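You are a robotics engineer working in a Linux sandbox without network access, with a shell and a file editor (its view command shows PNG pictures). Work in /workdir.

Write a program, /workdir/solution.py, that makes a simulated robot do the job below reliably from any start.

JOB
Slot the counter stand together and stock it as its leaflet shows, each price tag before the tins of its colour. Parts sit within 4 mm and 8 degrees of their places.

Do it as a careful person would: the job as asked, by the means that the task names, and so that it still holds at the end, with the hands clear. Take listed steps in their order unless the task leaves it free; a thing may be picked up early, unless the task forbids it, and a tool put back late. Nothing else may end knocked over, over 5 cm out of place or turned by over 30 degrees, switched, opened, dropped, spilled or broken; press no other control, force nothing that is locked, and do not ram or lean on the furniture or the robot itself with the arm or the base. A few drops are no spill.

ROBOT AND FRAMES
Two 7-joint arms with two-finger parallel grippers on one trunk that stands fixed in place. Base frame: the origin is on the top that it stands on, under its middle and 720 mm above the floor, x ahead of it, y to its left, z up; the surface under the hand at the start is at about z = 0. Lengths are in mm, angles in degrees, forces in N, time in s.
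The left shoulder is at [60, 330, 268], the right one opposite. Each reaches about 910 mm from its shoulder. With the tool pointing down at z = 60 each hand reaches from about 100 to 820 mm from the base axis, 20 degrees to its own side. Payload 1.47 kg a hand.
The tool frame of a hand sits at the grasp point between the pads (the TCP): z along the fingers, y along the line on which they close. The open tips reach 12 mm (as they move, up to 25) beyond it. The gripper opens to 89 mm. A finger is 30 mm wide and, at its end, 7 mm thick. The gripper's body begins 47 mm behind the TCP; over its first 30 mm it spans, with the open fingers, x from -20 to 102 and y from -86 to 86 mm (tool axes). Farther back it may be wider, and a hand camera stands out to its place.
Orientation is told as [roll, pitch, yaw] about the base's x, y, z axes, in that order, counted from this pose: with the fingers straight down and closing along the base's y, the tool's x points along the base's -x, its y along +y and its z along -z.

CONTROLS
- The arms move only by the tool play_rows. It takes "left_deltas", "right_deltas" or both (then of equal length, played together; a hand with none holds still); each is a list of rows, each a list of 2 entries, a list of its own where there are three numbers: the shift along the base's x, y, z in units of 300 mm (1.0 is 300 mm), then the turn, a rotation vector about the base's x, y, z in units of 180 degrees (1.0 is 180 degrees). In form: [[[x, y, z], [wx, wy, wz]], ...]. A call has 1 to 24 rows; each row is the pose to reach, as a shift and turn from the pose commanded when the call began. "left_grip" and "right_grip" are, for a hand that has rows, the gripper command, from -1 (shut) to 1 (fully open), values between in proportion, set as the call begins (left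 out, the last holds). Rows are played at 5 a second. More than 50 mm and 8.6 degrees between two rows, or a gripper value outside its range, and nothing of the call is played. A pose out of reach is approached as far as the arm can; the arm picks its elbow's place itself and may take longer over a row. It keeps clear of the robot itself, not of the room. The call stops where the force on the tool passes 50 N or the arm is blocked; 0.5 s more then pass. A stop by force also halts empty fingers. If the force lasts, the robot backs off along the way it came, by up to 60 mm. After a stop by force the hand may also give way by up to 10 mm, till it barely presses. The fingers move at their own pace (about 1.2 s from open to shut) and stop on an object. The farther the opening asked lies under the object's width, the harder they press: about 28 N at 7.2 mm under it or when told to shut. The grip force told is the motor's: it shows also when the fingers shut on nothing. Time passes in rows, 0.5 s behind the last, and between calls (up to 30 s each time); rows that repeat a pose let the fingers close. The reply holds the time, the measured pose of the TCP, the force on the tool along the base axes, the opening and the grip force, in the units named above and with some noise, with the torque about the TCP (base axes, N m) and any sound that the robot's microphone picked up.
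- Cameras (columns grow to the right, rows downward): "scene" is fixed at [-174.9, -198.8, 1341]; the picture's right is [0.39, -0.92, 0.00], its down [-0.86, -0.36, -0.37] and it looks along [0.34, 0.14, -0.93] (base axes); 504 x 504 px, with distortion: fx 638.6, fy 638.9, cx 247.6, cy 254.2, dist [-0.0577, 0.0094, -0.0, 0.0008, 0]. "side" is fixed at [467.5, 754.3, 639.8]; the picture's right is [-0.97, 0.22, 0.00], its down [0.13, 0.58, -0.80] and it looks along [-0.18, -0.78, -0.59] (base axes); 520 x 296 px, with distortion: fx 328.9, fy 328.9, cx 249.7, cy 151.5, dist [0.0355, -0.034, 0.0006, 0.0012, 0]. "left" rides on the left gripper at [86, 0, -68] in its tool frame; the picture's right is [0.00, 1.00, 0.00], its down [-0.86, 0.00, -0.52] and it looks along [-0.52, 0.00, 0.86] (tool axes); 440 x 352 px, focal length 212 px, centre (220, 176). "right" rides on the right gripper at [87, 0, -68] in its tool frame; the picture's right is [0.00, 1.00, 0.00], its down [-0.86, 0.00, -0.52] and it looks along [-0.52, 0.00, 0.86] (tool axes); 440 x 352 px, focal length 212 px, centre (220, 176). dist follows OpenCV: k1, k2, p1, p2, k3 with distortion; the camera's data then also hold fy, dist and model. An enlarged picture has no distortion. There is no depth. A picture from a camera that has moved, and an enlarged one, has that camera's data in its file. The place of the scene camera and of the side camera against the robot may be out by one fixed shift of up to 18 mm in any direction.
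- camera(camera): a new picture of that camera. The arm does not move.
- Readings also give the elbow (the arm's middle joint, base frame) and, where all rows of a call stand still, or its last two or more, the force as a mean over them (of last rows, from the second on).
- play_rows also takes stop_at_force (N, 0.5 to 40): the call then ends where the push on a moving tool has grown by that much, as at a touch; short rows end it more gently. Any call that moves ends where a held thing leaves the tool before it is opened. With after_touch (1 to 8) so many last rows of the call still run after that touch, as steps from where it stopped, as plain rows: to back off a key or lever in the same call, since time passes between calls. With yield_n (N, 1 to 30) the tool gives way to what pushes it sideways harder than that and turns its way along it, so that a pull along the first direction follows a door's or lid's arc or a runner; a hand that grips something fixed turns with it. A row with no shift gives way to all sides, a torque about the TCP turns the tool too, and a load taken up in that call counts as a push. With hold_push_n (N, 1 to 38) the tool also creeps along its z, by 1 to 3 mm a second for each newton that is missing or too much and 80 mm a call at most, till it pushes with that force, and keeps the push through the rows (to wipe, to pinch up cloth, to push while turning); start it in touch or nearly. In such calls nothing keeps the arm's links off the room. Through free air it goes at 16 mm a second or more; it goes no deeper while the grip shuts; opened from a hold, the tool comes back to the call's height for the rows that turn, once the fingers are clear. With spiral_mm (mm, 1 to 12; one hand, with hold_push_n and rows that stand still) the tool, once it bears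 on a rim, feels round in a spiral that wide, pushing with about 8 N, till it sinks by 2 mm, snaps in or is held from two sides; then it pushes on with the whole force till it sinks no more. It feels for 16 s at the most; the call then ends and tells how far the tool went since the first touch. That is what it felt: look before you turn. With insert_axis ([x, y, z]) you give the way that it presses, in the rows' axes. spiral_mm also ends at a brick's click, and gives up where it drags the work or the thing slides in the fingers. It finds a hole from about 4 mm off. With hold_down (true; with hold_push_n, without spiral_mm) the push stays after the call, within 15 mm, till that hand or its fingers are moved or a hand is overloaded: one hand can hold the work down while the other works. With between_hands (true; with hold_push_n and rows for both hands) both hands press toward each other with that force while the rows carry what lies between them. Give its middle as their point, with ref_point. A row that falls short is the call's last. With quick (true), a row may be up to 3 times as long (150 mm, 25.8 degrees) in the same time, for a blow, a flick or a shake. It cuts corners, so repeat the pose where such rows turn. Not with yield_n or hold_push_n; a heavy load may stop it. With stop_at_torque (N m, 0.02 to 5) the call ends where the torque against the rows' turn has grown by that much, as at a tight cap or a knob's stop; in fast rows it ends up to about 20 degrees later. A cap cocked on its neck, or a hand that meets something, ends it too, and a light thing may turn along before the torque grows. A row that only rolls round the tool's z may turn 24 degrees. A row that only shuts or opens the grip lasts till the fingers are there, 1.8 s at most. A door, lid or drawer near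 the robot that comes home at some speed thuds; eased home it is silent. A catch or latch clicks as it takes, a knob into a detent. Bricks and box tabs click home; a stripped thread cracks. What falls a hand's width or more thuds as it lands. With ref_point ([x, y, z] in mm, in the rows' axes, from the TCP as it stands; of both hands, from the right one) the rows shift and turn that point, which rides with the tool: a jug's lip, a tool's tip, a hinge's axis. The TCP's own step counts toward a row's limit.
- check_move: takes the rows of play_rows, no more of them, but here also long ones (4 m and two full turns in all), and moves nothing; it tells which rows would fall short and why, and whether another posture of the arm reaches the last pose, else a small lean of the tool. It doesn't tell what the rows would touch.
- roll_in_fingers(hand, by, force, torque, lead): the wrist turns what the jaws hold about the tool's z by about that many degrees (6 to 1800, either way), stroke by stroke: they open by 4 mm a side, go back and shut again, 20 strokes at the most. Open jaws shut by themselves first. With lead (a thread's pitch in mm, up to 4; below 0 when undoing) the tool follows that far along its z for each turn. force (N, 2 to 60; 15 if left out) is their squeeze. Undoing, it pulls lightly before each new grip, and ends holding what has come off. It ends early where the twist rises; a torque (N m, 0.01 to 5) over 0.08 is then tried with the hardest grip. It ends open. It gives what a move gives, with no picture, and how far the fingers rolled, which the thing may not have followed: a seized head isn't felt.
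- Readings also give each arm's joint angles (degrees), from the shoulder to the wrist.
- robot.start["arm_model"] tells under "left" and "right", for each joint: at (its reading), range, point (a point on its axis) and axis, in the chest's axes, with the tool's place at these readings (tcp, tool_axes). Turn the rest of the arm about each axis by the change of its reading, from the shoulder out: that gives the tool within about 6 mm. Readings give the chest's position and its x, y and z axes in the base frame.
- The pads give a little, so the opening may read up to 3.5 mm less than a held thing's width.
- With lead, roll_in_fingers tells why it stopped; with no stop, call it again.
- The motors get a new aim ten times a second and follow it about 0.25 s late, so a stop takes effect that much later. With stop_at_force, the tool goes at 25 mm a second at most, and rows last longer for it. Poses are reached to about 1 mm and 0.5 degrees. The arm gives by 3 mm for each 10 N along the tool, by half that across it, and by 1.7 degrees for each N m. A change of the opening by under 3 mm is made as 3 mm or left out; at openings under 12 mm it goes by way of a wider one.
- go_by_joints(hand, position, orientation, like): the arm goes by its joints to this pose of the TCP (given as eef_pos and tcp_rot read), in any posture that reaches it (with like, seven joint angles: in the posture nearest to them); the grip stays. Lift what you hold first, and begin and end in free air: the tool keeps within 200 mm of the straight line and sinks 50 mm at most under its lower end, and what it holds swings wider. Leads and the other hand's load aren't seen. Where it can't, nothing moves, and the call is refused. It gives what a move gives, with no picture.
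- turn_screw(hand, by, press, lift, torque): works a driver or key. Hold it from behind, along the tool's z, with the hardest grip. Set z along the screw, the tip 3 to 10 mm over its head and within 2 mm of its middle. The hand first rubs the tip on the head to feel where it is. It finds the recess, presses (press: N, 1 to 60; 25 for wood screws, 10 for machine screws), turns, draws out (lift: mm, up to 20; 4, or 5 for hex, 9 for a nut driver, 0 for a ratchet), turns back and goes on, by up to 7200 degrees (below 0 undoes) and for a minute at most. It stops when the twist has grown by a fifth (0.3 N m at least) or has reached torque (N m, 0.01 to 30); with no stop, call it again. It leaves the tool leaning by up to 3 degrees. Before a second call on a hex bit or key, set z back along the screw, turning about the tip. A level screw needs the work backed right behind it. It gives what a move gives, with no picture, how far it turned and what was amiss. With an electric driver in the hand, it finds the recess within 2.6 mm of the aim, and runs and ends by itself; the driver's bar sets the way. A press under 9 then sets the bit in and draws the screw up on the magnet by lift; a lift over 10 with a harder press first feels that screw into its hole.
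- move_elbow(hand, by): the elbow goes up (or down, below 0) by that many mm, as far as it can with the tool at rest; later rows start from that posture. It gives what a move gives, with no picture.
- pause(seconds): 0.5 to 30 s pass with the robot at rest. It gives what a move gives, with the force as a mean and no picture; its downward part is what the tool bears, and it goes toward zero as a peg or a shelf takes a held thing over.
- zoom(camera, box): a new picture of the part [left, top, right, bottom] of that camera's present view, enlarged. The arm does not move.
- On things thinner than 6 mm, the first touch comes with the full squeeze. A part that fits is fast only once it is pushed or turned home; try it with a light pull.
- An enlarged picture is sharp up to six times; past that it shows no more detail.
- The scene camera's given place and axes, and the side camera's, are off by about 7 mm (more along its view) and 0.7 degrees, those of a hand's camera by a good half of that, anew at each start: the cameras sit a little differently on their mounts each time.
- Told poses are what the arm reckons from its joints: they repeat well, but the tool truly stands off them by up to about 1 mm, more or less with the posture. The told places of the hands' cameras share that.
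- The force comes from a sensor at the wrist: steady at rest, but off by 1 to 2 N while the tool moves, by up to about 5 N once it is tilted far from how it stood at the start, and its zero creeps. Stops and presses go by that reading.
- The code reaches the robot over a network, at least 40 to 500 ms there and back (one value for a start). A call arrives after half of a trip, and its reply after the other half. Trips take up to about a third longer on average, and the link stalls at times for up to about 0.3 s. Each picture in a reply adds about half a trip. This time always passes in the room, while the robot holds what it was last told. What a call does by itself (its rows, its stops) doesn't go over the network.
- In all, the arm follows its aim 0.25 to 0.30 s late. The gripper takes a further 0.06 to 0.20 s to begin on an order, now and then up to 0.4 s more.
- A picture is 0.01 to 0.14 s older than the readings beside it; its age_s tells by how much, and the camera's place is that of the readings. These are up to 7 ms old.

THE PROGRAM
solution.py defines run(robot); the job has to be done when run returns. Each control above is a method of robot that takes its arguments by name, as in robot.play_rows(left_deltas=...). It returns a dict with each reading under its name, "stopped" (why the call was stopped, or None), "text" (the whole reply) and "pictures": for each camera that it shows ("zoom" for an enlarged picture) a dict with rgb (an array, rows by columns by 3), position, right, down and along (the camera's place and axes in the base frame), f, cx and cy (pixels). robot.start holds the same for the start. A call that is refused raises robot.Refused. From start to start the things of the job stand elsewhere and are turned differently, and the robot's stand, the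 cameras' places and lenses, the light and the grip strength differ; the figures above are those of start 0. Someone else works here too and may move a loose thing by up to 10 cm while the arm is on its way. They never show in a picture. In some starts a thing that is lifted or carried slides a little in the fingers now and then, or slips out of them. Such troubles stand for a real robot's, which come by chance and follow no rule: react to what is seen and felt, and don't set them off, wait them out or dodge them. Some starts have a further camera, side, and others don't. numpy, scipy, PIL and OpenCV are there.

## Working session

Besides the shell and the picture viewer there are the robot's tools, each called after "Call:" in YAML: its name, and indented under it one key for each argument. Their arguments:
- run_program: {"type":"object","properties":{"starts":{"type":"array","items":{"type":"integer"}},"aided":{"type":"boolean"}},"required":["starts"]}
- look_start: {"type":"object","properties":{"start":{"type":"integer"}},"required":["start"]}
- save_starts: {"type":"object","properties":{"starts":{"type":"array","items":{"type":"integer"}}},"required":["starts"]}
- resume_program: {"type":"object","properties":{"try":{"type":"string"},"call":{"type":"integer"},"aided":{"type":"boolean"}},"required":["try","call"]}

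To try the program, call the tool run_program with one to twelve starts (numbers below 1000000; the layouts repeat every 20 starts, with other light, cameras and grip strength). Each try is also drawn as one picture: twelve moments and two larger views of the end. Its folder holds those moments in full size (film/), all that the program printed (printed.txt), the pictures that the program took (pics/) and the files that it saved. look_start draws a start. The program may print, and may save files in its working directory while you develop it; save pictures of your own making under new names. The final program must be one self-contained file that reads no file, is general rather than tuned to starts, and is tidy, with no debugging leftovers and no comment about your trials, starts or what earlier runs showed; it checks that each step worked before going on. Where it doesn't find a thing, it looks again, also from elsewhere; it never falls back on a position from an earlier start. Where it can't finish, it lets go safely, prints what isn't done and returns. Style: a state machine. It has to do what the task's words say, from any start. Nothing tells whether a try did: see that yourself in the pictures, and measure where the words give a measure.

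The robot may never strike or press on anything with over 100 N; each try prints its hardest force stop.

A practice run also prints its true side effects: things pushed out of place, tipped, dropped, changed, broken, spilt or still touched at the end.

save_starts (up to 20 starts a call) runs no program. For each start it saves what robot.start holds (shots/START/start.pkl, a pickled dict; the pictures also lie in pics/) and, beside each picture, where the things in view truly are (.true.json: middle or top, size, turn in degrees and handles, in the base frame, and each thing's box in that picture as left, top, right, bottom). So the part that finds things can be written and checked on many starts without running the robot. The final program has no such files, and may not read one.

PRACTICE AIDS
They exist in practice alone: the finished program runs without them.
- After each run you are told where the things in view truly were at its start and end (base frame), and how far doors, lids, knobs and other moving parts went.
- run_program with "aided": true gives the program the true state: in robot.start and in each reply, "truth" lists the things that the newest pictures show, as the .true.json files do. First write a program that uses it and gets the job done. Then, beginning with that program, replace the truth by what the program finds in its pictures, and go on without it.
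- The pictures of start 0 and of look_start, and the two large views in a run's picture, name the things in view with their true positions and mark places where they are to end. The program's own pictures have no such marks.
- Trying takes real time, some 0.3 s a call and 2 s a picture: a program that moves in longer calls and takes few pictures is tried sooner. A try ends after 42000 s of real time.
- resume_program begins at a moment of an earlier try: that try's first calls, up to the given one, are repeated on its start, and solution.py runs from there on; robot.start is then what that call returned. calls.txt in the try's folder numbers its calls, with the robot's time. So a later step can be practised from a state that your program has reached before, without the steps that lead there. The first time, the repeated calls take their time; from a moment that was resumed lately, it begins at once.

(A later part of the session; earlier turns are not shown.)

```bash
cd /workdir && cat src/50_arm.py src/60_cell.py
```

```text
# -------------------------------------------------------------------- arms

class Setback(Exception):
    """A step did not work; the state machine looks again and tries anew."""


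def ball_gaps(middles, radii, others, other_radii):
    """Least gap, for each set of balls in middles (n, k, 3), to the other balls."""
    squares = ((middles**2).sum(-1)[..., None] + (others**2).sum(-1)[..., None, :]
               - 2 * middles @ np.swapaxes(others, -1, -2))
    return (np.sqrt(np.maximum(squares, 0)) - radii[:, None] - other_radii).min((-1, -2))


def room_for(middles, radii, bodies, within=40):
    """Least gap, up to `within`, from each set of balls (n, k, 3) to the bodies."""
    room = np.full(len(middles), float(within))
    reach = within + np.max(radii)
    low, high = middles.min(1) - reach, middles.max(1) + reach
    for body in bodies:
        corners = body.corners
        near = ((low < corners.max(0)) & (high > corners.min(0))).all(-1) & (room > -5)
        if near.any():
            room[near] = np.minimum(room[near], (body.distance(middles[near], reach) - radii).min(-1))
    return room


def hand_room(tools, gap, bodies, within=40):
    """Least gap from the gripper, at each tool pose, to the bodies and the table."""
    middles, radii = gripper_balls(round(gap))
    middles = apply(tools, middles)
    return np.minimum(room_for(middles, radii, bodies, within), (middles[..., 2] - radii).min(-1))


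class Balls:
    """An arm's links as they stand in a camera's way."""

    def __init__(self, middles, radii):
        self.middles, self.radii = middles, radii

    def hides(self, eye, points, grown):
        rays, middles = unit(points - eye), self.middles - eye
        nearest = np.clip(rays @ middles.T, 0, norm(points - eye)[:, None])[..., None] * rays[:, None]
        return (norm(nearest - middles) < self.radii + grown).any(-1)


class Arm:
    """One arm: its readings, its clearance in the model, and its moves."""

    TRAVEL_ROOM = 25
    RESTS = ([(swing, -45, 0, 105, 0, 120) for swing in (-35, 0)]
             + [(swing, -15, 0, 70, 0, 125) for swing in (-10, -35, -65, -95, -125)])

    def __init__(self, cell, hand):
        self.cell, self.hand = cell, hand
        self.load, self.hold = None, None  # the part in the fingers and its pose in the tool frame

    def reading(self, name):
        return np.array(self.cell.readings[f"{self.hand}_{name}"], float)

    @property
    def other(self):
        return next(arm for arm in self.cell.arms.values() if arm is not self)

    @property
    def tool(self):
        turn = Rotation.from_euler("xyz", self.reading("tcp_rot"), degrees=True)
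        return pose_of(self.reading("eef_pos"), turn.as_rotvec(degrees=True)) @ DOWN

    @property
    def joints(self):
        return self.reading("joint angles")

    @property
    def gap(self):
        return float(np.clip(self.reading("finger_gap"), 0, FULL_GAP))

    @property
    def force(self):
        return self.reading("ft_force")

    def screens(self):
        """The parts of this arm that may hide something."""
        return [Balls(*arm_balls(self.hand, self.joints))] + [
            Body("gripper", shape, pose=self.tool) for shape in (fingers(round(self.gap)), HOUSING)]

    # clearance

    def hand_balls(self, tools):
        """A few large balls round the gripper and its load."""
        balls = np.array([(0, 14, 0, 26), (0, -14, 0, 26), (0, 36, -48, 28), (0, -36, -48, 28),
                          (0, 0, -105, 54), (88, 0, -80, 24)], float)
        balls[:4, 1] += np.sign(balls[:4, 1]) * max(self.gap - 50, 0) * 0.6
        if self.load is not None:
            spots = grid(*(span(half - 14, 30) if half > 25 else [0] for half in self.load.shape.high))
            balls = np.vstack([balls, np.column_stack([apply(self.hold, spots), np.full(len(spots), 22)])])
        return apply(tools, balls[:, :3]), balls[:, 3]

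    def balls(self, joints):
        """Balls round the whole arm, from its column to its load."""
        links, hand = arm_balls(self.hand, joints), self.hand_balls(link_poses(self.hand, joints)[-1])
        return np.concatenate([links[0], hand[0]], -2), np.concatenate([links[1], hand[1]])

    def elbow_room(self, joints, other_joints):
        """Least gap, in each posture, to the other arm in the given one."""
        return ball_gaps(*self.balls(joints), *self.other.balls(other_joints)) - SELF_MARGIN

    def link_room(self, joints, bodies):
        """Least gap, in each posture, from the links to the bodies and from the hand to its own column."""
        middles, radii = self.balls(joints)
        column, links = len(LINK_BALLS[0] + LINK_BALLS[1]), sum(map(len, LINK_BALLS.values()))
        return np.minimum(room_for(middles[:, column:links], radii[column:links], bodies),
                          ball_gaps(middles[:, links:], radii[links:], middles[:, :column], radii[:column]))

    def room(self, joints, alone=False):
        """Least gap, in each posture, from the arm, its hand and its load to anything else."""
        tools, bodies = link_poses(self.hand, joints)[-1], self.cell.obstacles()
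        room = np.minimum(self.link_room(joints, bodies), hand_room(tools, self.gap, bodies))
        if not alone:
            room = np.minimum(room, self.elbow_room(joints, self.other.joints))
        if self.load is not None:
            points = apply(tools @ self.hold, self.load.shape.feelers[::2])
            room = np.minimum(room, np.minimum(room_for(points, 0, bodies), points[..., 2].min(-1)))
        return room

    # routes

    def stretch(self, start, end):
        """Postures, some 20 mm or 4 degrees of the tool apart, on the straight way in joint space."""
        tools = link_poses(self.hand, np.linspace(start, end, 11))[-1]
        shift, turn = apart(tools[:-1], tools[1:])
        return np.linspace(start, end, int(np.maximum(shift / 20, turn / 4).sum()) + 3)

    def route(self, goal, alone=False):
        """Postures that lead from here to the goal posture with room all round, or None."""
        ends = np.array([self.joints, goal])
        end_tools, end_room = link_poses(self.hand, ends)[-1], self.room(ends, alone)
        stops = list(ends)
        for tool, joints in zip(end_tools, ends):
            raised = posture(self.hand, moved(tool, np.outer((50, 110, 180, 260), Z)))
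            stops += [stop for stop in raised if np.abs(stop - joints).max() < 70]
        for swing, roll in ((ends[0, 0], ends[0, 6]), (goal[0], goal[6]), (42, ends[0, 6]),
                            (42, goal[6]), (42, ends[:, 6].mean())):
            stops += [np.array([swing, -38, 0, 120, 0, 98, roll]), np.array([swing, -12, 0, 92, 0, 100, roll])]

        @lru_cache(maxsize=None)
        def free(first, second):
            joints = self.stretch(stops[first], stops[second])
            need = np.full(len(joints), float(self.TRAVEL_ROOM))
            for tool, room in zip(end_tools, end_room):
                shift, turn = apart(tool, link_poses(self.hand, joints)[-1])
                need = np.minimum(need, min(0.7 * room, room - 2) + 0.08 * (shift + 2 * turn))
            return all((self.room(joints[start::3], alone) >= need[start::3]).all() for start in range(3))

        costs = np.abs((np.array(stops)[:, None] - stops) * [1.6, 1.4, 1, 1.4, 1, 1, 1])
        costs = costs.max(-1) + 0.2 * costs.sum(-1) + 15
        ways = [(0, *vias, 1) for count in range(4) for vias in itertools.permutations(range(2, len(stops)), count)]
        for way in sorted(ways, key=lambda way: costs[way[:-1], way[1:]].sum()):
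            legs = list(zip(way[:-1], way[1:]))
            if all(free(*pair) for pair in legs[-1:] + legs[:-1]):
                return np.array(stops)[list(way)]
        return None

    # moves by the joints

    def follow(self, way):
        if way is None:
            raise Setback(f"the {self.hand} arm has no free way")
        for start, end in zip(way[:-1], way[1:]):
            count = int(np.ceil(np.abs((end - start) / [55, 50, 60, 60, 90, 90, 170]).max()))
            for joints in np.linspace(start, end, count + 1)[1:]:
                tool = link_poses(self.hand, joints)[-1]
                turn = Rotation.from_matrix((tool @ DOWN)[:3, :3]).as_euler("xyz", degrees=True)
                reply = self.cell.call("go_by_joints", hand=self.hand, position=tool[:3, 3].tolist(),
                                       orientation=turn.tolist(), like=joints.tolist())
                if reply["stopped"] or apart(self.tool, tool)[0] > 8:
                    raise Setback(f"the {self.hand} arm was stopped on its way")

    def travel(self, goal, *later):
        """Go through free air to a posture; the other arm makes way, also for the later ones."""
        needed = np.array([goal, *later])
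        if np.isnan(needed).any():
            raise Setback(f"a pose is out of the {self.hand} arm's reach")
        way = self.route(goal) if self.elbow_room(needed, self.other.joints).min() > self.TRAVEL_ROOM else None
        if way is None:
            way = self.route(goal, alone=True)
            if way is not None:
                self.other.make_way(np.vstack([needed, *map(self.stretch, way[:-1], way[1:])]))
                way = self.route(goal)
        self.follow(way)

    def rests(self):
        """Drawn-in postures beside the work, with the wrist's roll as it is."""
        return np.array([(*rest, np.clip(self.joints[6], -140, 140)) for rest in self.RESTS])

    def make_way(self, postures):
        rooms = [min(self.other.elbow_room(postures, rest).min(), 60) for rest in self.rests()]
        self.park(np.argmax(rooms))

    def park(self, choice=0):
        if np.abs(self.rests()[choice] - self.joints).max() > 5:
            self.follow(self.route(self.rests()[choice]))

    def draw_in(self):
        """Bring the hand up and back to its own column, through the space that the arm fills."""
        out = self.tool[:3, 3] - shoulder(self.hand)
        swing = SENSE[self.hand] * np.degrees(np.arctan2(out[1], out[0]))
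        self.follow(np.array([self.joints, [swing, *self.rests()[0, 1:]]]))

    # moves of the tool

    def play(self, tools, gap=None, **options):
        """Go through the tool poses, a row each; True if the robot stopped the move."""
        if gap is not None:
            options[f"{self.hand}_grip"] = float(np.clip(2 * gap / FULL_GAP - 1, -1, 1))
        for first in range(0, len(tools), 22):
            here = self.tool
            rows = [[((tool[:3, 3] - here[:3, 3]) / 300).tolist(), (turn_of(tool @ inv(here)) / 180).tolist()]
                    for tool in tools[first:first + 22]]
            if self.cell.call("play_rows", **{f"{self.hand}_deltas": rows}, **options)["stopped"]:
                return True
            if apart(self.tool, tools[first:first + 22][-1])[0] > 8:
                raise Setback(f"the {self.hand} arm fell short of its way")
        return False

    def glide(self, tool, step=30, **options):
        """Go straight to the tool pose, `step` mm a row; True if the robot stopped the move."""
        here = self.tool
        shift, turn = tool[:3, 3] - here[:3, 3], turn_of(inv(here) @ tool)
        count = int(max(norm(shift) / step, norm(turn) / min(7.5, step))) + 1
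        parts = np.arange(1, count + 1)[:, None] / count
        return self.play(moved(here @ pose_of(turn=parts * turn), parts * shift), **options)

    def settle(self, tool):
        """Take out what error is left after a move."""
        for _ in range(3):
            shift, turn = apart(self.tool, tool)
            if shift < 0.4 and turn < 0.2:
                break
            self.glide(tool)

    def set_gap(self, gap):
        self.play([self.tool], gap)


# -------------------------------------------------------------------- cell

class Cell:
    """The robot, its cameras, and the model of what stands round it."""

    def __init__(self, robot):
        self.robot, self.readings = robot, dict(robot.start)
        self.arms = {hand: Arm(self, hand) for hand in HANDS}
        self.cameras = {name: Camera(name, picture) for name, picture in robot.start["pictures"].items()}
        self.mounts = {hand: inv(arm.tool) @ self.cameras[hand].whole.eye for hand, arm in self.arms.items()}
        self.bodies = [Body("pole", POLE, pose=np.eye(4))]
        self.keep_out = [HEAD, LOW_ZONE, TALL_ZONE]

    def call(self, control, **arguments):
        try:
            reply = getattr(self.robot, control)(**arguments)
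        except self.robot.Refused as refusal:
            raise Setback(f"{control} was refused: {refusal}") from refusal
        self.readings.update(reply)
        for arm in self.arms.values():
            if arm.load is not None:
                arm.load.pose = arm.tool @ arm.hold
        return reply

    def known(self):
        return [body for body in self.bodies if body.own_pose is not None]

    def obstacles(self):
        loads = [arm.load for arm in self.arms.values()]
        return [body for body in self.known() if body not in loads] + [
            Body("zone", shape, pose=np.eye(4)) for shape in self.keep_out]

    def station(self, name):
        camera = self.cameras[name]
        if name in HANDS:
            camera.whole.station.pose = self.arms[name].tool @ self.mounts[name]
        return Station(camera, camera.whole.station.pose,
                       [screen for arm in self.arms.values() for screen in arm.screens()])

    def shoot(self, station, points=None, grain=0.5):
        """Up to four enlarged views that cover the points, at about `grain` mm a pixel or finer."""
        whole = station.camera.whole
        boxes = [np.r_[0, 0, whole.size]]
        if points is not None:
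            pixels, margin = whole.pixels(points), 2 + 8 / whole.pixel_size(points.mean(0))
            low = np.clip(pixels.min(0) - margin, 0, whole.size)
            size = np.clip(pixels.max(0) + margin, 0, whole.size) - low
            zoom = np.clip(whole.pixel_size(points.mean(0)) / grain, 1, 6)
            counts = np.clip(np.ceil(size * zoom / whole.size - 0.2), 1, 2)
            half = whole.size * np.clip((size / counts / whole.size).max(), 1 / 6, 1) / 2
            middles = np.clip(low + (grid(*map(np.arange, counts)) + 0.5) * size / counts, half, whole.size - half)
            boxes = np.hstack([middles - half, middles + half])
        return [View(station, self.call("zoom", camera=station.camera.name, box=box.tolist())["pictures"]["zoom"])
                for box in boxes]

    def viewpoints(self, arm, points, towards):
        """Postures from which the arm's camera sees the points, each with a cost, the best first."""
        middle = (points.min(0) + points.max(0)) / 2
        nearest = max(1.7 * norm(points - middle).max(), 190)
        ways = grid(np.arange(0, 360, 20), (15, 30, 45, 60))
        ways = np.vstack([Rotation.from_euler("ZY", ways, degrees=True).apply(Z), unit(towards)])
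        offsets = np.vstack([ways * (nearest + more) for more in (0, 70, 160, 270)])
        bodies = [*self.known(), Balls(*arm_balls(arm.other.hand, arm.other.joints)), *arm.other.screens()[1:]]
        here = arm.tool @ self.mounts[arm.hand]
        into_tool = inv(self.mounts[arm.hand] @ pose_of(turn=10 * X))
        rolls = pose_of(turn=np.outer(np.arange(0, 360, 20), Z))
        joints, costs = [], []
        for index, offset in enumerate([here[:3, 3] - middle, *offsets]):
            astray = angle(offset, np.array(towards)).min()
            if astray > 75:
                continue
            tools = frame(middle + offset, X, -offset) @ rolls @ into_tool if index else arm.tool[None]
            postures = posture(arm.hand, tools) if index else arm.joints[None]
            usable = ~np.isnan(postures[:, 0])
            if not usable.any():
                continue
            hidden = np.any([body.hides(middle + offset, points, -0.3) for body in bodies], 0)
            local = apply(inv(tools[usable] @ self.mounts[arm.hand]), points)
            beside = (np.abs(local[..., :2] / np.maximum(local[..., 2:], 1) + (0, 0.2)) > (1, 0.62)).any(-1)
            joints.append(postures[usable])
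            costs.append(astray + 90 * (hidden | beside).mean(-1) + 0.03 * norm(offset) + 10 * bool(index)
                         + 0.05 * np.abs(postures[usable] - arm.joints).max(-1)
                         + 0.1 * angle(tools[usable, :3, 2], -Z))
        if not costs:
            return []
        joints, costs = np.vstack(joints), np.concatenate(costs)
        return [(costs[index], arm, joints[index]) for index in np.argsort(costs)]

    def look(self, points, towards, arms=None):
        """Bring a hand's camera to where it sees the points, from about one of the directions."""
        choices = [choice for arm in arms or self.arms.values()
                   for choice in self.viewpoints(arm, points[thinned(len(points), 60)], towards)]
        tries = 0
        for _, arm, joints in sorted(choices, key=lambda choice: choice[0]):
            if np.array_equal(joints, arm.joints):
                return self.station(arm.hand)
            alone = arms is None or arm.other.load is None
            if tries < 5 and arm.room(joints[None], alone)[0] > 35:
                tries += 1
                if arm.route(joints, alone) is not None:
                    arm.travel(joints)
                    return self.station(arm.hand)
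        raise Setback("no place to look from")
```

```bash
cd /workdir && cat src/70_grips.py src/80_layout.py
```

```text
# ------------------------------------------------------------------- grips

@dataclass
class Grips:
    """Ways to hold a shape: tool poses in its frame, its width between the pads, and costs."""
    poses: np.ndarray
    width: float
    play: float  # by how much the fingers stand wider before and after
    costs: np.ndarray


def grips_on(shape, turns, play, anchor, leans, offsets, depths, least_area):
    """Grips with the pads across the shape's y axis, turned about its z axis by each of `turns`."""
    start = pose_of(turn=turns[0] * Z)
    corners = apply(inv(start), shape.corners)
    width, outline = np.ptp(corners[:, 1]), ConvexHull(corners[:, ::2]).equations
    face = grid(*(np.arange(low + 0.5, high) for low, high in zip(corners.min(0)[::2], corners.max(0)[::2])))
    face = np.insert(face[(face @ outline[:, :2].T + outline[:, 2] < 0).all(-1)], 1, 0, axis=1)
    poses, costs = [], []
    for lean, offset in itertools.product(leans, offsets):
        tool = pose_of(anchor, lean * Y) @ pose_of(offset * X) @ DOWN
        local = apply(inv(tool), face)
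        under_pad = np.abs(local[:, 0]) < 14
        for depth in depths if under_pad.any() else ():
            tip = local[under_pad, 2].min() + depth
            touched = face[under_pad & (local[:, 2] < tip - 1)]
            if len(touched) >= least_area:
                lever = abs(touched[:, 0].mean() - face[:, 0].mean())
                poses.append(tool @ pose_of((tip - tip_reach(width)) * Z))
                costs.append(0.5 * lever + 0.25 * abs(lean) + 40 * least_area / len(touched))
    poses = pose_of(turn=np.outer(turns, Z))[:, None] @ np.array(poses)
    return Grips(poses.reshape(-1, 4, 4), width, play, np.tile(costs, len(turns)))


@lru_cache(maxsize=None)
def grips_for(shape):
    if shape is TIN:
        return [grips_on(TIN, np.arange(0, 360, 18), 5, 38 * Z, span(54, 9), [0], (18, 24, 31, 38), 330)]
    if shape is TAG:
        return [grips_on(TAG, (0, 180), 6, 8 * Z, span(50, 10), span(12, 6), (8, 12, 16, 21, 27), 150),
                grips_on(TAG, (90, 270), 6, 0 * Z, np.arange(-175, 180, 10), span(21, 3), (7, 10, 13, 17, 22), 45)]
    anchor = (11, 0, side_rim(11) - 10) if shape is SIDE else (shape.high[2] - 10) * Z
    return [grips_on(shape, (0, 180), 8, anchor, span(50, 10), span(60, 15), (16, 22, 30, 37), 380)]


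@dataclass
class Move:
    """How a part gets to a goal: by which arm and in which grip."""
    cost: float
    part: Body
    goal: np.ndarray
    arm: Arm
    grip: np.ndarray
    width: float
    play: float


def way_up(tools):
    """The steepest direction along the pads."""
    across = tools[..., :3, 1]
    return unit(Z - across * across[..., 2:])


def clear_height(shape, pose, bodies):
    """How far the shape has to be lifted from the pose to have room all round."""
    heights = np.arange(55, 240, 15)
    rooms = room_for(apply(moved(pose, np.outer(heights, Z)), shape.feelers), 0, bodies)
    return heights[rooms < 20].max(initial=heights[0] - 15) + 15


def handicaps(arm, tools, gap, height, bodies):
    """What it costs to come down by `height` to each tool pose with that opening; inf if it can't be done."""
    _, firsts, repeats = np.unique(tools.reshape(-1, 16).round(1) + 0.0, axis=0,
                                   return_index=True, return_inverse=True)
    tools = tools[firsts]
    leans = angle(tools[:, :3, 2], -Z)
    costs = np.where(leans < 66, 0.1 * leans, np.inf)
    for lift in (0, height, height / 2):
        left = np.flatnonzero(costs < np.inf)
        if len(left):
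            joints = posture(arm.hand, moved(tools[left], lift * way_up(tools[left])))
            costs[left[np.isnan(joints[:, 0])]] = np.inf
            left, joints = left[costs[left] < np.inf], joints[costs[left] < np.inf]
        for first in range(0, len(left), 200):
            some, postures = left[first:first + 200], joints[first:first + 200]
            others = np.max([arm.elbow_room(postures, rest) for rest in arm.other.rests()[2:]], 0)
            links = np.minimum(arm.link_room(postures, bodies), others) - 4
            hand = hand_room(link_poses(arm.hand, postures)[-1], gap, bodies, 8) - 1
            costs[some] += np.where((links > 0) & (hand > 0), 20 * np.clip(1 - links / 30, 0, 1) ** 2
                                    + 50 * np.clip(1 - hand / 6, 0, 1) ** 2, np.inf)
    return costs[repeats.ravel()]


def best_move(arms, part, goals, bodies, by_ends=False):
    """The cheapest Move of the part to one of the goals (pose, cost) among the other bodies, or None."""
    poses, extras = (np.array(column) for column in zip(*goals))
    lifts = [clear_height(part.shape, pose, bodies) for pose in (part.pose, poses[0])]
    moves = []
    for arm, grips in itertools.product(arms, grips_for(part.shape)[:2 if by_ends else 1]):
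        gap = grips.width + grips.play
        costs = grips.costs + handicaps(arm, part.pose @ grips.poses, gap, lifts[0], [*bodies, part])
        usable = np.flatnonzero(costs < np.inf)
        if len(usable):
            ends = (poses[:, None] @ grips.poses[usable]).reshape(-1, 4, 4)
            costs = handicaps(arm, ends, gap, lifts[1], bodies).reshape(len(poses), -1) + costs[usable] + extras[:, None]
            goal, grip = np.unravel_index(costs.argmin(), costs.shape)
            moves.append(Move(costs.min(), part, poses[goal], arm, grips.poses[usable[grip]], grips.width, grips.play))
    return min((move for move in moves if move.cost < np.inf), key=lambda move: move.cost, default=None)


# ------------------------------------------------------------------ layout

def yaws(*values):
    return pose_of(turn=np.outer(np.concatenate(values), Z))


def around(place, reach, height):
    """Points that fill a box on the table round a place."""
    return grid(span(reach, reach), span(reach, reach), (2, height)) + place * [1, 1, 0]


def edge_points(body, most=60):
    return apply(body.pose, body.shape.dots[thinned(len(body.shape.dots), most)])


class Layout:
    """The things of the job, and the ways to find them."""

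    AREA = np.array([[110, -560], [560, 560]])
    SURE = 0.55  # the merit from which a thing counts as found
    STATION_PLAY = np.array([0.6, 0.6, 0.6, 0.08, 0.08, 0.08])

    def __init__(self, cell):
        self.cell = cell
        self.foot, self.leaflet = Body("stand foot", FOOT, "grey"), Body("leaflet", LEAFLET, "paper")
        self.rack, self.tray = Body("board rack", RACK, "wood"), Body("tray", TRAY, "grey")
        self.crates, self.carton = Body("crates", CRATES, "blue"), Body("carton", CARTON)
        self.boards = [Body("header board", CROSS["header"], "brown"),
                       Body("side board", SIDE, "red"), Body("side board", SIDE, "red"),
                       Body("middle board", CROSS["middle"], "orange"), Body("front board", CROSS["front"], "cream")]
        self.tins = [Body(f"{flavour} tin", TIN, flavour) for flavour in FLAVOURS * 2]
        self.tags = [Body(f"{flavour} tag", TAG, flavour) for flavour in FLAVOURS]
        self.parts = self.boards + self.tins + self.tags
        cell.bodies += [self.foot, self.leaflet, self.rack, self.tray, self.crates, self.carton, *self.parts]
        self.overview, self.flavours = [], None

    def places(self, step, heights=(0,), near=None, reach=0):
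        """Places all over the work area, or round one place."""
        low, high = self.AREA if near is None else near[:2] + [[-reach], [reach]]
        return grid(np.arange(low[0], high[0], step), np.arange(low[1], high[1], step), heights)

    def find(self, views, body, places, turns, play, tries=4, sure=SURE):
        """Search for a body; it is left out of the model if it isn't found."""
        body.base = None
        found = search(views, body, self.cell.known(), places, turns, play, tries) > sure
        if not found:
            body.pose = None
        return found

    def wider_looks(self):
        """The wide views of the work area, again and again, each time with one more from elsewhere."""
        yield self.overview
        for y, side in ((0, 0.5), (-280, 0.3), (280, -0.3), (0, -0.5), (-280, -0.2), (280, 0.2)):
            station = self.cell.look(around(np.array([330, y, 0]), 170, 60), [(-0.3, side, 1)])
            self.overview += self.cell.shoot(station)
            yield self.overview

    def from_two_sides(self, points, towards, grain=0.5):
        """Views of the points from about one of the directions, and from the far side of that."""
        first = self.cell.look(points, towards)
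        views = self.cell.shoot(first, points, grain)
        back = 0.6 * unit((points.mean(0) - first.pose[:3, 3]) * [1, 1, 0]) + Z
        return views + self.cell.shoot(self.cell.look(points, apply(yaws([-60, 0, 60]), [back])[:, 0]), points, grain)

    # the foot and the cameras

    def find_anywhere(self, body, headings):
        if not any(self.find(views, body, self.places(10), yaws(headings), np.array([9, 9, 0, 0, 0, 5]), 6, 0.45)
                   for views in self.wider_looks()):
            raise Setback(f"the {body.name} is not to be seen")

    def take_overview(self):
        self.overview = self.cell.shoot(self.cell.station("scene"), grid(*self.AREA.T, [0]))

    def sight_foot(self, station):
        """Close views of the foot, and where its corners show in the first of them."""
        foot, wide = self.foot, self.cell.shoot(station, around(self.foot.place, 260, 40), 3)
        station.camera.balance(wide[0])
        if not self.find(wide, foot, self.places(7, near=foot.place, reach=100),
                         yaws(heading(foot.pose) + span(6, 6), heading(foot.pose) + 180 + span(6, 6)),
                         np.array([6, 6, 6, 0.6, 0.6, 3]), 6, 0.45):
            raise Setback("the stand's foot is lost from sight")
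        views = self.cell.shoot(station, foot.corners)
        fit(views, [foot], [foot], {foot: np.array([9, 9, 9, 1, 1, 2])}, (4, 2.5, 1.5, 1))
        corners = views[0].pixels(foot.corners)
        foot.pose = pose_of(foot.place * [1, 1, 0], heading(foot.pose) * Z)
        return views, corners

    def calibrate(self):
        """Look at the foot from several sides, to learn where it is and how each camera sits."""
        cell, foot, sightings = self.cell, self.foot, []
        for arm in cell.arms.values():
            for towards in ((0, 0.7, 1), (-0.55, 0, 1), (0, -0.7, 1))[::SENSE[arm.hand]]:
                station = cell.look(edge_points(foot), [towards], [arm])
                sightings.append(self.sight_foot(station))
                self.overview += cell.shoot(station)
            arm.park()
        placed = foot.pose
        try:
            sightings.append(self.sight_foot(cell.station("scene")))
        except Setback:
            self.overview = [view for view in self.overview if view.camera.name in HANDS]
        foot.pose = placed
        views = [view for some, _ in sightings for view in some]
        play = {foot: np.array([20, 20, 0.2, 0.02, 0.02, 5]),
                **{view.camera: np.array([9, 9, 9, 0.8, 0.8, 0.8]) for view in views}}
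        starts = [thing.pose for thing in play]

        def misses(state):
            for (thing, scale), start, step in zip(play.items(), starts, state.reshape(-1, 6)):
                thing.pose = start @ pose_of(*(scale * step).reshape(2, 3))
            return np.concatenate([state, *((some[0].pixels(foot.corners) - corners).ravel() / 20
                                            for some, corners in sightings)])

        misses(least_squares(misses, np.zeros(6 * len(play))).x)
        fit(views, [foot], [foot], {**play, **{view.station: self.STATION_PLAY for view in views}})

    # the surroundings

    def read_leaflet(self):
        """Find the leaflet and read from it the flavours' order, left to right."""
        cell, leaflet = self.cell, self.leaflet
        places = grid(np.arange(380, 620, 7), np.arange(-200, 460, 7), [0])
        poses = (pose_of(places)[:, None] @ yaws(span(16, 8) - 90)).reshape(-1, 4, 4)
        for views in self.wider_looks():
            if read_plan_view(views, leaflet, cell.known(), poses)[1] > 0.3:
                points = apply(leaflet.pose @ SHEET, grid((-100, 210), (0, 200), [1]))
                close = cell.shoot(cell.look(points, [(leaflet.pose @ SHEET)[:3, 2] + Z]), points, 1.2)
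                steps = grid(span(24, 3), span(24, 3), [0], [0], [0], span(12, 4))
                near = leaflet.pose @ pose_of(steps[:, :3], steps[:, 3:])
                self.flavours, score = read_plan_view(close, leaflet, cell.known(), near)
                if score > 0.5:
                    climb(close + views, leaflet, cell.known(), np.array([8, 14, 0, 0, 0, 7]))
                    return
            leaflet.pose = None
        raise Setback("the leaflet is not to be read")

    def find_crates(self):
        """Place the crates as near to the stand as their colour in the views allows."""
        poses = pose_of(grid(np.arange(320, 560, 6), np.arange(-520, -40, 6), [0]), -90 * Z)
        marks = apply(poses, CRATES.dots[norm(CRATES.dots[:, :2]) < 300][::3] + 6)
        misses = 0.002 * (poses[:, 0, 3] - poses[:, 1, 3])
        for view in self.overview:
            blue = cv2.morphologyEx(np.float32(view.likeness("blue") > 0.3), cv2.MORPH_CLOSE, np.ones((15, 15)))
            misses += view.read((1 - blue) * open_pixels(view, self.crates, self.cell.known(), 0), marks).mean(-1)
        self.crates.pose = self.carton.pose = poses[misses.argmin()]

    def find_surroundings(self):
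        self.read_leaflet()
        self.find_crates()
        self.find_anywhere(self.rack, np.arange(-180, 0, 7.5))
        self.cell.keep_out.remove(TALL_ZONE)

    # the parts

    def find_in_rack(self, views, board):
        rows = apply(self.rack.pose, grid([0], span(2, 1) * RACK_PITCH, [RACK_TOP + board.shape.high[2]]))
        turns = yaws(heading(self.rack.pose) + np.array([0, 180] if board.shape is SIDE else [0]))
        return self.find(views, board, rows, turns, np.array([12, 2.5, 0.5, 2, 0.3, 0.7]), 5 * len(turns), 0.45)

    def find_standing_tin(self, views, tin):
        return self.find(views, tin, self.places(6, [TIN_HEIGHT / 2 + 2]), yaws([heading(self.tray.pose)]),
                         np.array([5, 5, 2, 0.5, 0.5, 0]))

    def find_tag(self, views, tag, near, reach):
        turns = (yaws(np.arange(0, 180, 15))[:, None] @ pose_of(turn=np.outer((0, 45, 90, -45), X))).reshape(-1, 4, 4)
        return self.find(views, tag, self.places(5, (6, 15, 25), near, reach), turns, np.array([4, 4, 4, 20, 8, 10]), 8)

    def find_boards(self):
        views = self.from_two_sides(apply(self.rack.pose, grid((-130, 130), (-100, 100), (8, 130))),
                                    [(-0.15, 0.45, 1), (-0.15, -0.45, 1)])
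        climb(views, self.rack, self.cell.known(), np.array([6, 6, 0, 0, 0, 2]))
        for board in self.boards:
            self.find_in_rack(views, board)

    def find_goods(self):
        for views in self.wider_looks():
            found = [tin.place for tin in self.tins if self.find_standing_tin(views, tin)]
            if len(found) > 2:
                break
        else:
            raise Setback("the tins are not to be seen")
        middle = np.mean(found, 0) * [1, 1, 0] - 30 * X
        views = self.from_two_sides(middle + grid((-130, 110), (-140, 170), (12, 60)), [(0, 0.4, 1), (0, -0.4, 1)])
        for tin in self.tins:
            tin.pose = None
        for tin in self.tins:
            self.find_standing_tin(views, tin)
        if not self.find(views, self.tray, self.places(8, near=middle, reach=80), yaws(np.arange(0, 360, 6)),
                         np.array([8, 8, 0, 0, 0, 4]), 6, 0.4):
            raise Setback("the tray is not to be seen")
        for tag in self.tags:
            self.find_tag(views, tag, self.tray.place, 230)
```

```bash
cd /workdir && cat dev/build.sh dev/lib.py dev/replay.py dev/hook.py dev/lg.sh dev/survey.py dev/t2.py
```

```text
#!/bin/bash
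cd /workdir; cat src/*.py "$@" > solution.py; python3 -c "import ast;ast.parse(open('solution.py').read())"; wc -l solution.py
import glob,pickle,sys,time,os
sys.path.insert(0,'/workdir/dev')
from rect import stack
for f in sorted(glob.glob('/workdir/src/*.py')): exec(compile(open(f).read(),f,'exec'))
np.set_printoptions(suppress=True,precision=2,linewidth=170)
def six(p): return np.r_[p[:3,3],turn_of(p)]
def overlay(view,shown,bodies,w=800,gamma=.7,crop=None):
    im=(255*(np.clip(view.rgb,0,255)/255)**gamma).astype(np.uint8); o=np.zeros(2)
    if crop is not None:
        px=view.pixels(crop); lo=np.clip(px.min(0)-10,0,view.size-20).astype(int); hi=np.clip(px.max(0)+10,lo+20,view.size).astype(int); im=im[lo[1]:hi[1],lo[0]:hi[0]]; o=lo
    s=w/max(im.shape[:2]); im=cv2.resize(im,None,fx=s,fy=s,interpolation=cv2.INTER_CUBIC if s>1 else cv2.INTER_AREA)
    for b in shown:
        d,_,ok=view.match(b,bodies,0.8)
        for p,k in zip((view.pixels(apply(b.pose,d))-o+.5)*s-.5,ok): cv2.circle(im,tuple(int(v) for v in np.rint(p*8)),6,(0,255,0) if k else (255,0,255),-1,cv2.LINE_AA,3)
    return im
def tpose(t,z=None): return pose_of([*t['centre'][:2],t['centre'][2] if z is None else z],[0,0,t['yaw']])
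import json
def truth(k):
    T={}
    for f in sorted(glob.glob(f'/workdir/shots/{k%20}/pics/*.true.json')):
        j=json.load(open(f)); j=j if isinstance(j,list) else j.get('things',j)
        for t in j: T[(t['name'],tuple(t['centre']))]=t
    return list(T.values())
# usage: replay.py runs/dir [extra.py ...]; replays the recorded replies through the current source
exec(open('/workdir/dev/lib.py').read())
def unpack(r):
    r=dict(r); r['pictures']={k:{**p,'rgb':cv2.imdecode(p['rgb'],-1)} for k,p in r['pictures'].items()}; return r
class End(BaseException): pass
class Fake:
    class Refused(Exception): pass
    def __init__(s,d,stop=None): s.calls=pickle.load(open(d+'/calls.pkl','rb'))[:stop]; s.start=unpack(s.calls[0][2]); s.i=0
    def __getattr__(s,name):
        def f(**kw):
            s.i+=1
            if s.i>=len(s.calls): raise End('end of record')
            n,k,r=s.calls[s.i]
            if n!=name: raise End(f'call {s.i}: {name} but recorded {n}')
            if isinstance(r,str): raise s.Refused(r)
            return unpack(r)
        return f
def note(*a): pass
def _six(p): return np.r_[p[:3,3],Rotation.from_matrix(p[:3,:3]).as_euler('xyz',degrees=True)]
six=_six
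def restore(d,state=-1):
    """cell and layout as at a saved state, and all views of the run by call number"""
    f=Fake(d); cell=Cell(f); lay=Layout(cell); label,n,cams,bodies=pickle.load(open(d+'/states.pkl','rb'))[state]; V={}; st=None
    for k,(p,c) in cams.items(): cell.cameras[k].pose,cell.cameras[k].cast=p,c
    at=dict(cell.readings)
    for i,(name,kw,r) in enumerate(f.calls):
        if isinstance(r,str): continue
        cell.readings.update(r)
        if i<n: at=dict(cell.readings)
        if name!='zoom': st=None; continue
        if st is None or st.camera.name!=kw['camera']: st=cell.station(kw['camera'])
        V[i]=View(st,unpack(r)['pictures']['zoom'])
    cell.readings=at; cell.keep_out=[HEAD]
    for b,(name,p,based) in zip(cell.bodies,bodies):
        b.pose=p
        if based: b.rest_on(lay.foot)
    return cell,lay,V

# ---- development hook
import pickle as _pk, time as _tm, traceback as _tb
_LOG=[]
def note(*a):
    _LOG.append(' '.join(np.array2string(np.asarray(x),precision=1,suppress_small=True,max_line_width=300) if isinstance(x,np.ndarray) else (f'{x:.2f}' if isinstance(x,float) else str(x)) for x in a))
    if _ECHO: print(_LOG[-1])
_ECHO=False
def _six(p): return np.r_[p[:3,3],Rotation.from_matrix(p[:3,:3]).as_euler('xyz',degrees=True)]
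def _pack(r):
    r=dict(r); r['pictures']={k:{**p,'rgb':cv2.imencode('.png',np.asarray(p['rgb']))[1]} for k,p in (r.get('pictures') or {}).items()}; return r
class _Rec:
    def __init__(s,robot): s._r=robot; s.start=robot.start; s.Refused=robot.Refused; s.calls=[('start',{},_pack(robot.start))]
    def __getattr__(s,name):
        def f(**kw):
            try: r=getattr(s._r,name)(**kw)
            except s.Refused as e: s.calls.append((name,kw,str(e))); note('#',len(s.calls)-1,name,'REFUSED',e); raise
            s.calls.append((name,kw,_pack(r)))
            h=kw.get('hand') or ('left' if 'left_deltas' in kw else 'right' if 'right_deltas' in kw else None)
            if h and name!='check_move':
                j=np.array(r[h+'_joint angles'])
                note('#',len(s.calls)-1,name[:4],h[0],'t',r['time_s'],np.array(r[h+'_eef_pos']),np.array(r[h+'_tcp_rot']),'F',np.array(r[h+'_ft_force']),'gap',r[h+'_finger_gap'],j.round().astype(int),('OFF %d'%np.abs(j-kw['like']).max() if 'like' in kw and np.abs(j-kw['like']).max()>4 else ''),r['stopped'] or '',*[l for l in r['text'].split('\n') if 'sound' in l or 'heard' in l])
            return r
        return f
_search=search
def search(views,body,*a,**k):
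    t=_tm.process_time(); m=_search(views,body,*a,**k); note('search',body.name,len(views),'merit',float(m),_six(body.pose),np.array(support(views,body,[*{*a[0],body}]))*100,'cpu',_tm.process_time()-t); return m
_rpv=read_plan_view
def read_plan_view(v,l,*a):
    r=_rpv(v,l,*a); note('plan view',r[0],float(r[1]),_six(l.pose)); return r
_CELL=[]; _STATES=[]
_ci=Cell.__init__
def _init(s,robot): _ci(s,robot); _CELL.append(s)
Cell.__init__=_init
def snap(label):
    c=_CELL[-1]; _STATES.append((label,len(getattr(c.robot,'calls',[])),{n:(k.pose,k.cast) for n,k in c.cameras.items()},[(b.name,None if b.own_pose is None else b.pose,b.base is not None) for b in c.bodies]))
_run=run
def run(robot):
    rec=_Rec(robot)
    try: _run(rec)
    except Exception: note(_tb.format_exc()); print(_tb.format_exc()[-700:])
    finally:
        snap('end'); _pk.dump(_STATES,open('states.pkl','wb'))
        open('log.txt','w').write('\n'.join(_LOG)+'\n'); _pk.dump(rec.calls,open('calls.pkl','wb'))
#!/bin/bash
# lg.sh dir : notes without the moves
grep -v '^# [0-9]* \(go_b\|play\).*\] *$' $1/log.txt | sed 's/array//g' | tr -s ' ' | cut -c1-${2:-170}
def run(robot):
    global LAY
    cell=Cell(robot); LAY=lay=Layout(cell)
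    for arm in cell.arms.values(): arm.draw_in()
    for arm in cell.arms.values(): arm.park()
    lay.take_overview(); lay.find_anywhere(lay.foot,np.arange(0,360,7.5))
    lay.calibrate(); note('foot',_six(lay.foot.pose),*[(n,_six(c.pose).round(1)) for n,c in cell.cameras.items()])
    lay.find_surroundings(); note('crates',_six(lay.crates.pose),'leaflet',_six(lay.leaflet.pose))
    lay.find_boards(); lay.find_goods()
exec(open('/workdir/dev/lib.py').read())
def mk(q):
    blocks = [box((-q['px'], q['px']), (-q['py'], q['py']), (q['pz0'], q['pz1'])), box((-q['sx'], q['sx']), (q['sy0'], q['sy1']), (q['top'], q['sz']))]
    for x in (-q['gx'], q['gx']):
        for side in (-1, 1):
            blocks += [box((x + side * q['gi'], x + side * q['go']), (-q['gl'], q['gl']), (q['top'], q['gz'])),
                       box((x - q['ew'], x + q['ew']), (side * q['e0'], side * q['e1']), (q['top'], q['ez']))]
    lines = [line for block in blocks for line in block.lines()]
    rings = []
    for x in (-q['rx'], 0, q['rx']):
        for y, floor in ((-q['ry0'], q['top']), (q['ry1'], q['sz'])):
            rings.append(Drum(q['ro'], floor, floor + q['rh'], x, y))
            lines += [circle(x, y, floor + q['rh'], q['ro']), circle(x, y, floor + q['rh'], q['ri']), circle(x, y, floor, q['ro'])]
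    return Shape(blocks + rings, lines,3.97)
Q=dict(px=124.6,py=87.6,pz0=.4,pz1=9.6,sx=91,sy0=7,sy1=60,top=10,sz=45,gx=105,gi=4.9,go=6.9,gl=80.8,gz=24,ew=6.9,e0=82.8,e1=85.8,ez=24,rx=62,ry0=33,ry1=33,ro=26,ri=24,rh=8)
FIX={'gx','top'}
groups=[]
for k in 'ABCD':
    vs=[]; st=None
    for n in ('all','fl','fr','bl','br'):
        p,T=pickle.load(open(f'runs/003_start0/{k}_{n}.pkl','rb'))
        st=st or Station(Camera('x',p),told_pose(p)); vs.append(View(st,p))
    t=[t for t in pickle.load(open('runs/003_start0/A_all.pkl','rb'))[1] if t['name']=='stand foot'][0]
    foot=Body('foot',mk(Q),'grey',tpose(t,0)); climb(vs[:1],foot,[foot],np.array([6,6,4,.7,.7,1.5]),7)
    groups.append((vs[1:],foot)); print([round(float(v.pixel_size(foot.place)),2) for v in vs])
def refine(mk,Q,FIX,groups,rounds=5,reach=(1.5,1.2,1,.7,.7,.5)):
    names=[n for n in Q if n not in FIX]
    from scipy.spatial import cKDTree
    for it in range(rounds):
        S=mk(Q); D=[]
        for n in names:
            for e in (1e-3,-1e-3):
                S2=mk({**Q,n:Q[n]+e})
                if len(S2.dots)==len(S.dots): D.append((S2.dots-S.dots)/e); break
        D=np.stack(D,1); tree=cKDTree(S.dots); H=np.eye(len(names))*3; g=np.zeros(len(names)); rs=[]
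        for vs,b in groups:
            b.shape=S; oth=getattr(b,'others',[]); fit(vs,[b],[b]+oth,{b:10*ANY_WAY},(reach[it],)*2)
            A=[];r=[]
            for v in vs:
                d,pl,ok=v.match(b,[b]+oth,reach[it]); d,pl=d[ok],pl[ok]; N=pl@v.eye[:3,:3].T; P=apply(b.pose,d); m=((P-v.eye[:3,3])*N).sum(-1)
                w=1/(1+(m/(.6*reach[it]))**2)
                A.append(np.hstack([np.einsum('nkj,nj->nk',D[tree.query(d)[1]],N@b.pose[:3,:3]),leverage(b.pose,P,N)])*w[:,None]); r.append(m*w); rs.append(m)
            A=np.vstack(A); r=np.concatenate(r); B=A[:,-6:]; A=A[:,:-6]; A=A-B@np.linalg.lstsq(B,A,rcond=None)[0]
            H+=A.T@A; g-=A.T@r
        for n,d in zip(names,np.linalg.solve(H,g)): Q[n]=round(Q[n]+float(d),3)
        print(round(np.median(np.abs(np.concatenate(rs))),3),len(np.concatenate(rs)))
    print({k:round(v,1) for k,v in Q.items()})
if __name__=='__main__':
    refine(mk,Q,FIX,groups,6)
    for vs,b in groups: print(six(b.pose))
    stack([overlay(groups[i][0][j],[groups[i][1]],[groups[i][1]],800,.55) for i,j in ((0,0),(1,1),(2,2),(3,3))],2,'my/m.png')
```

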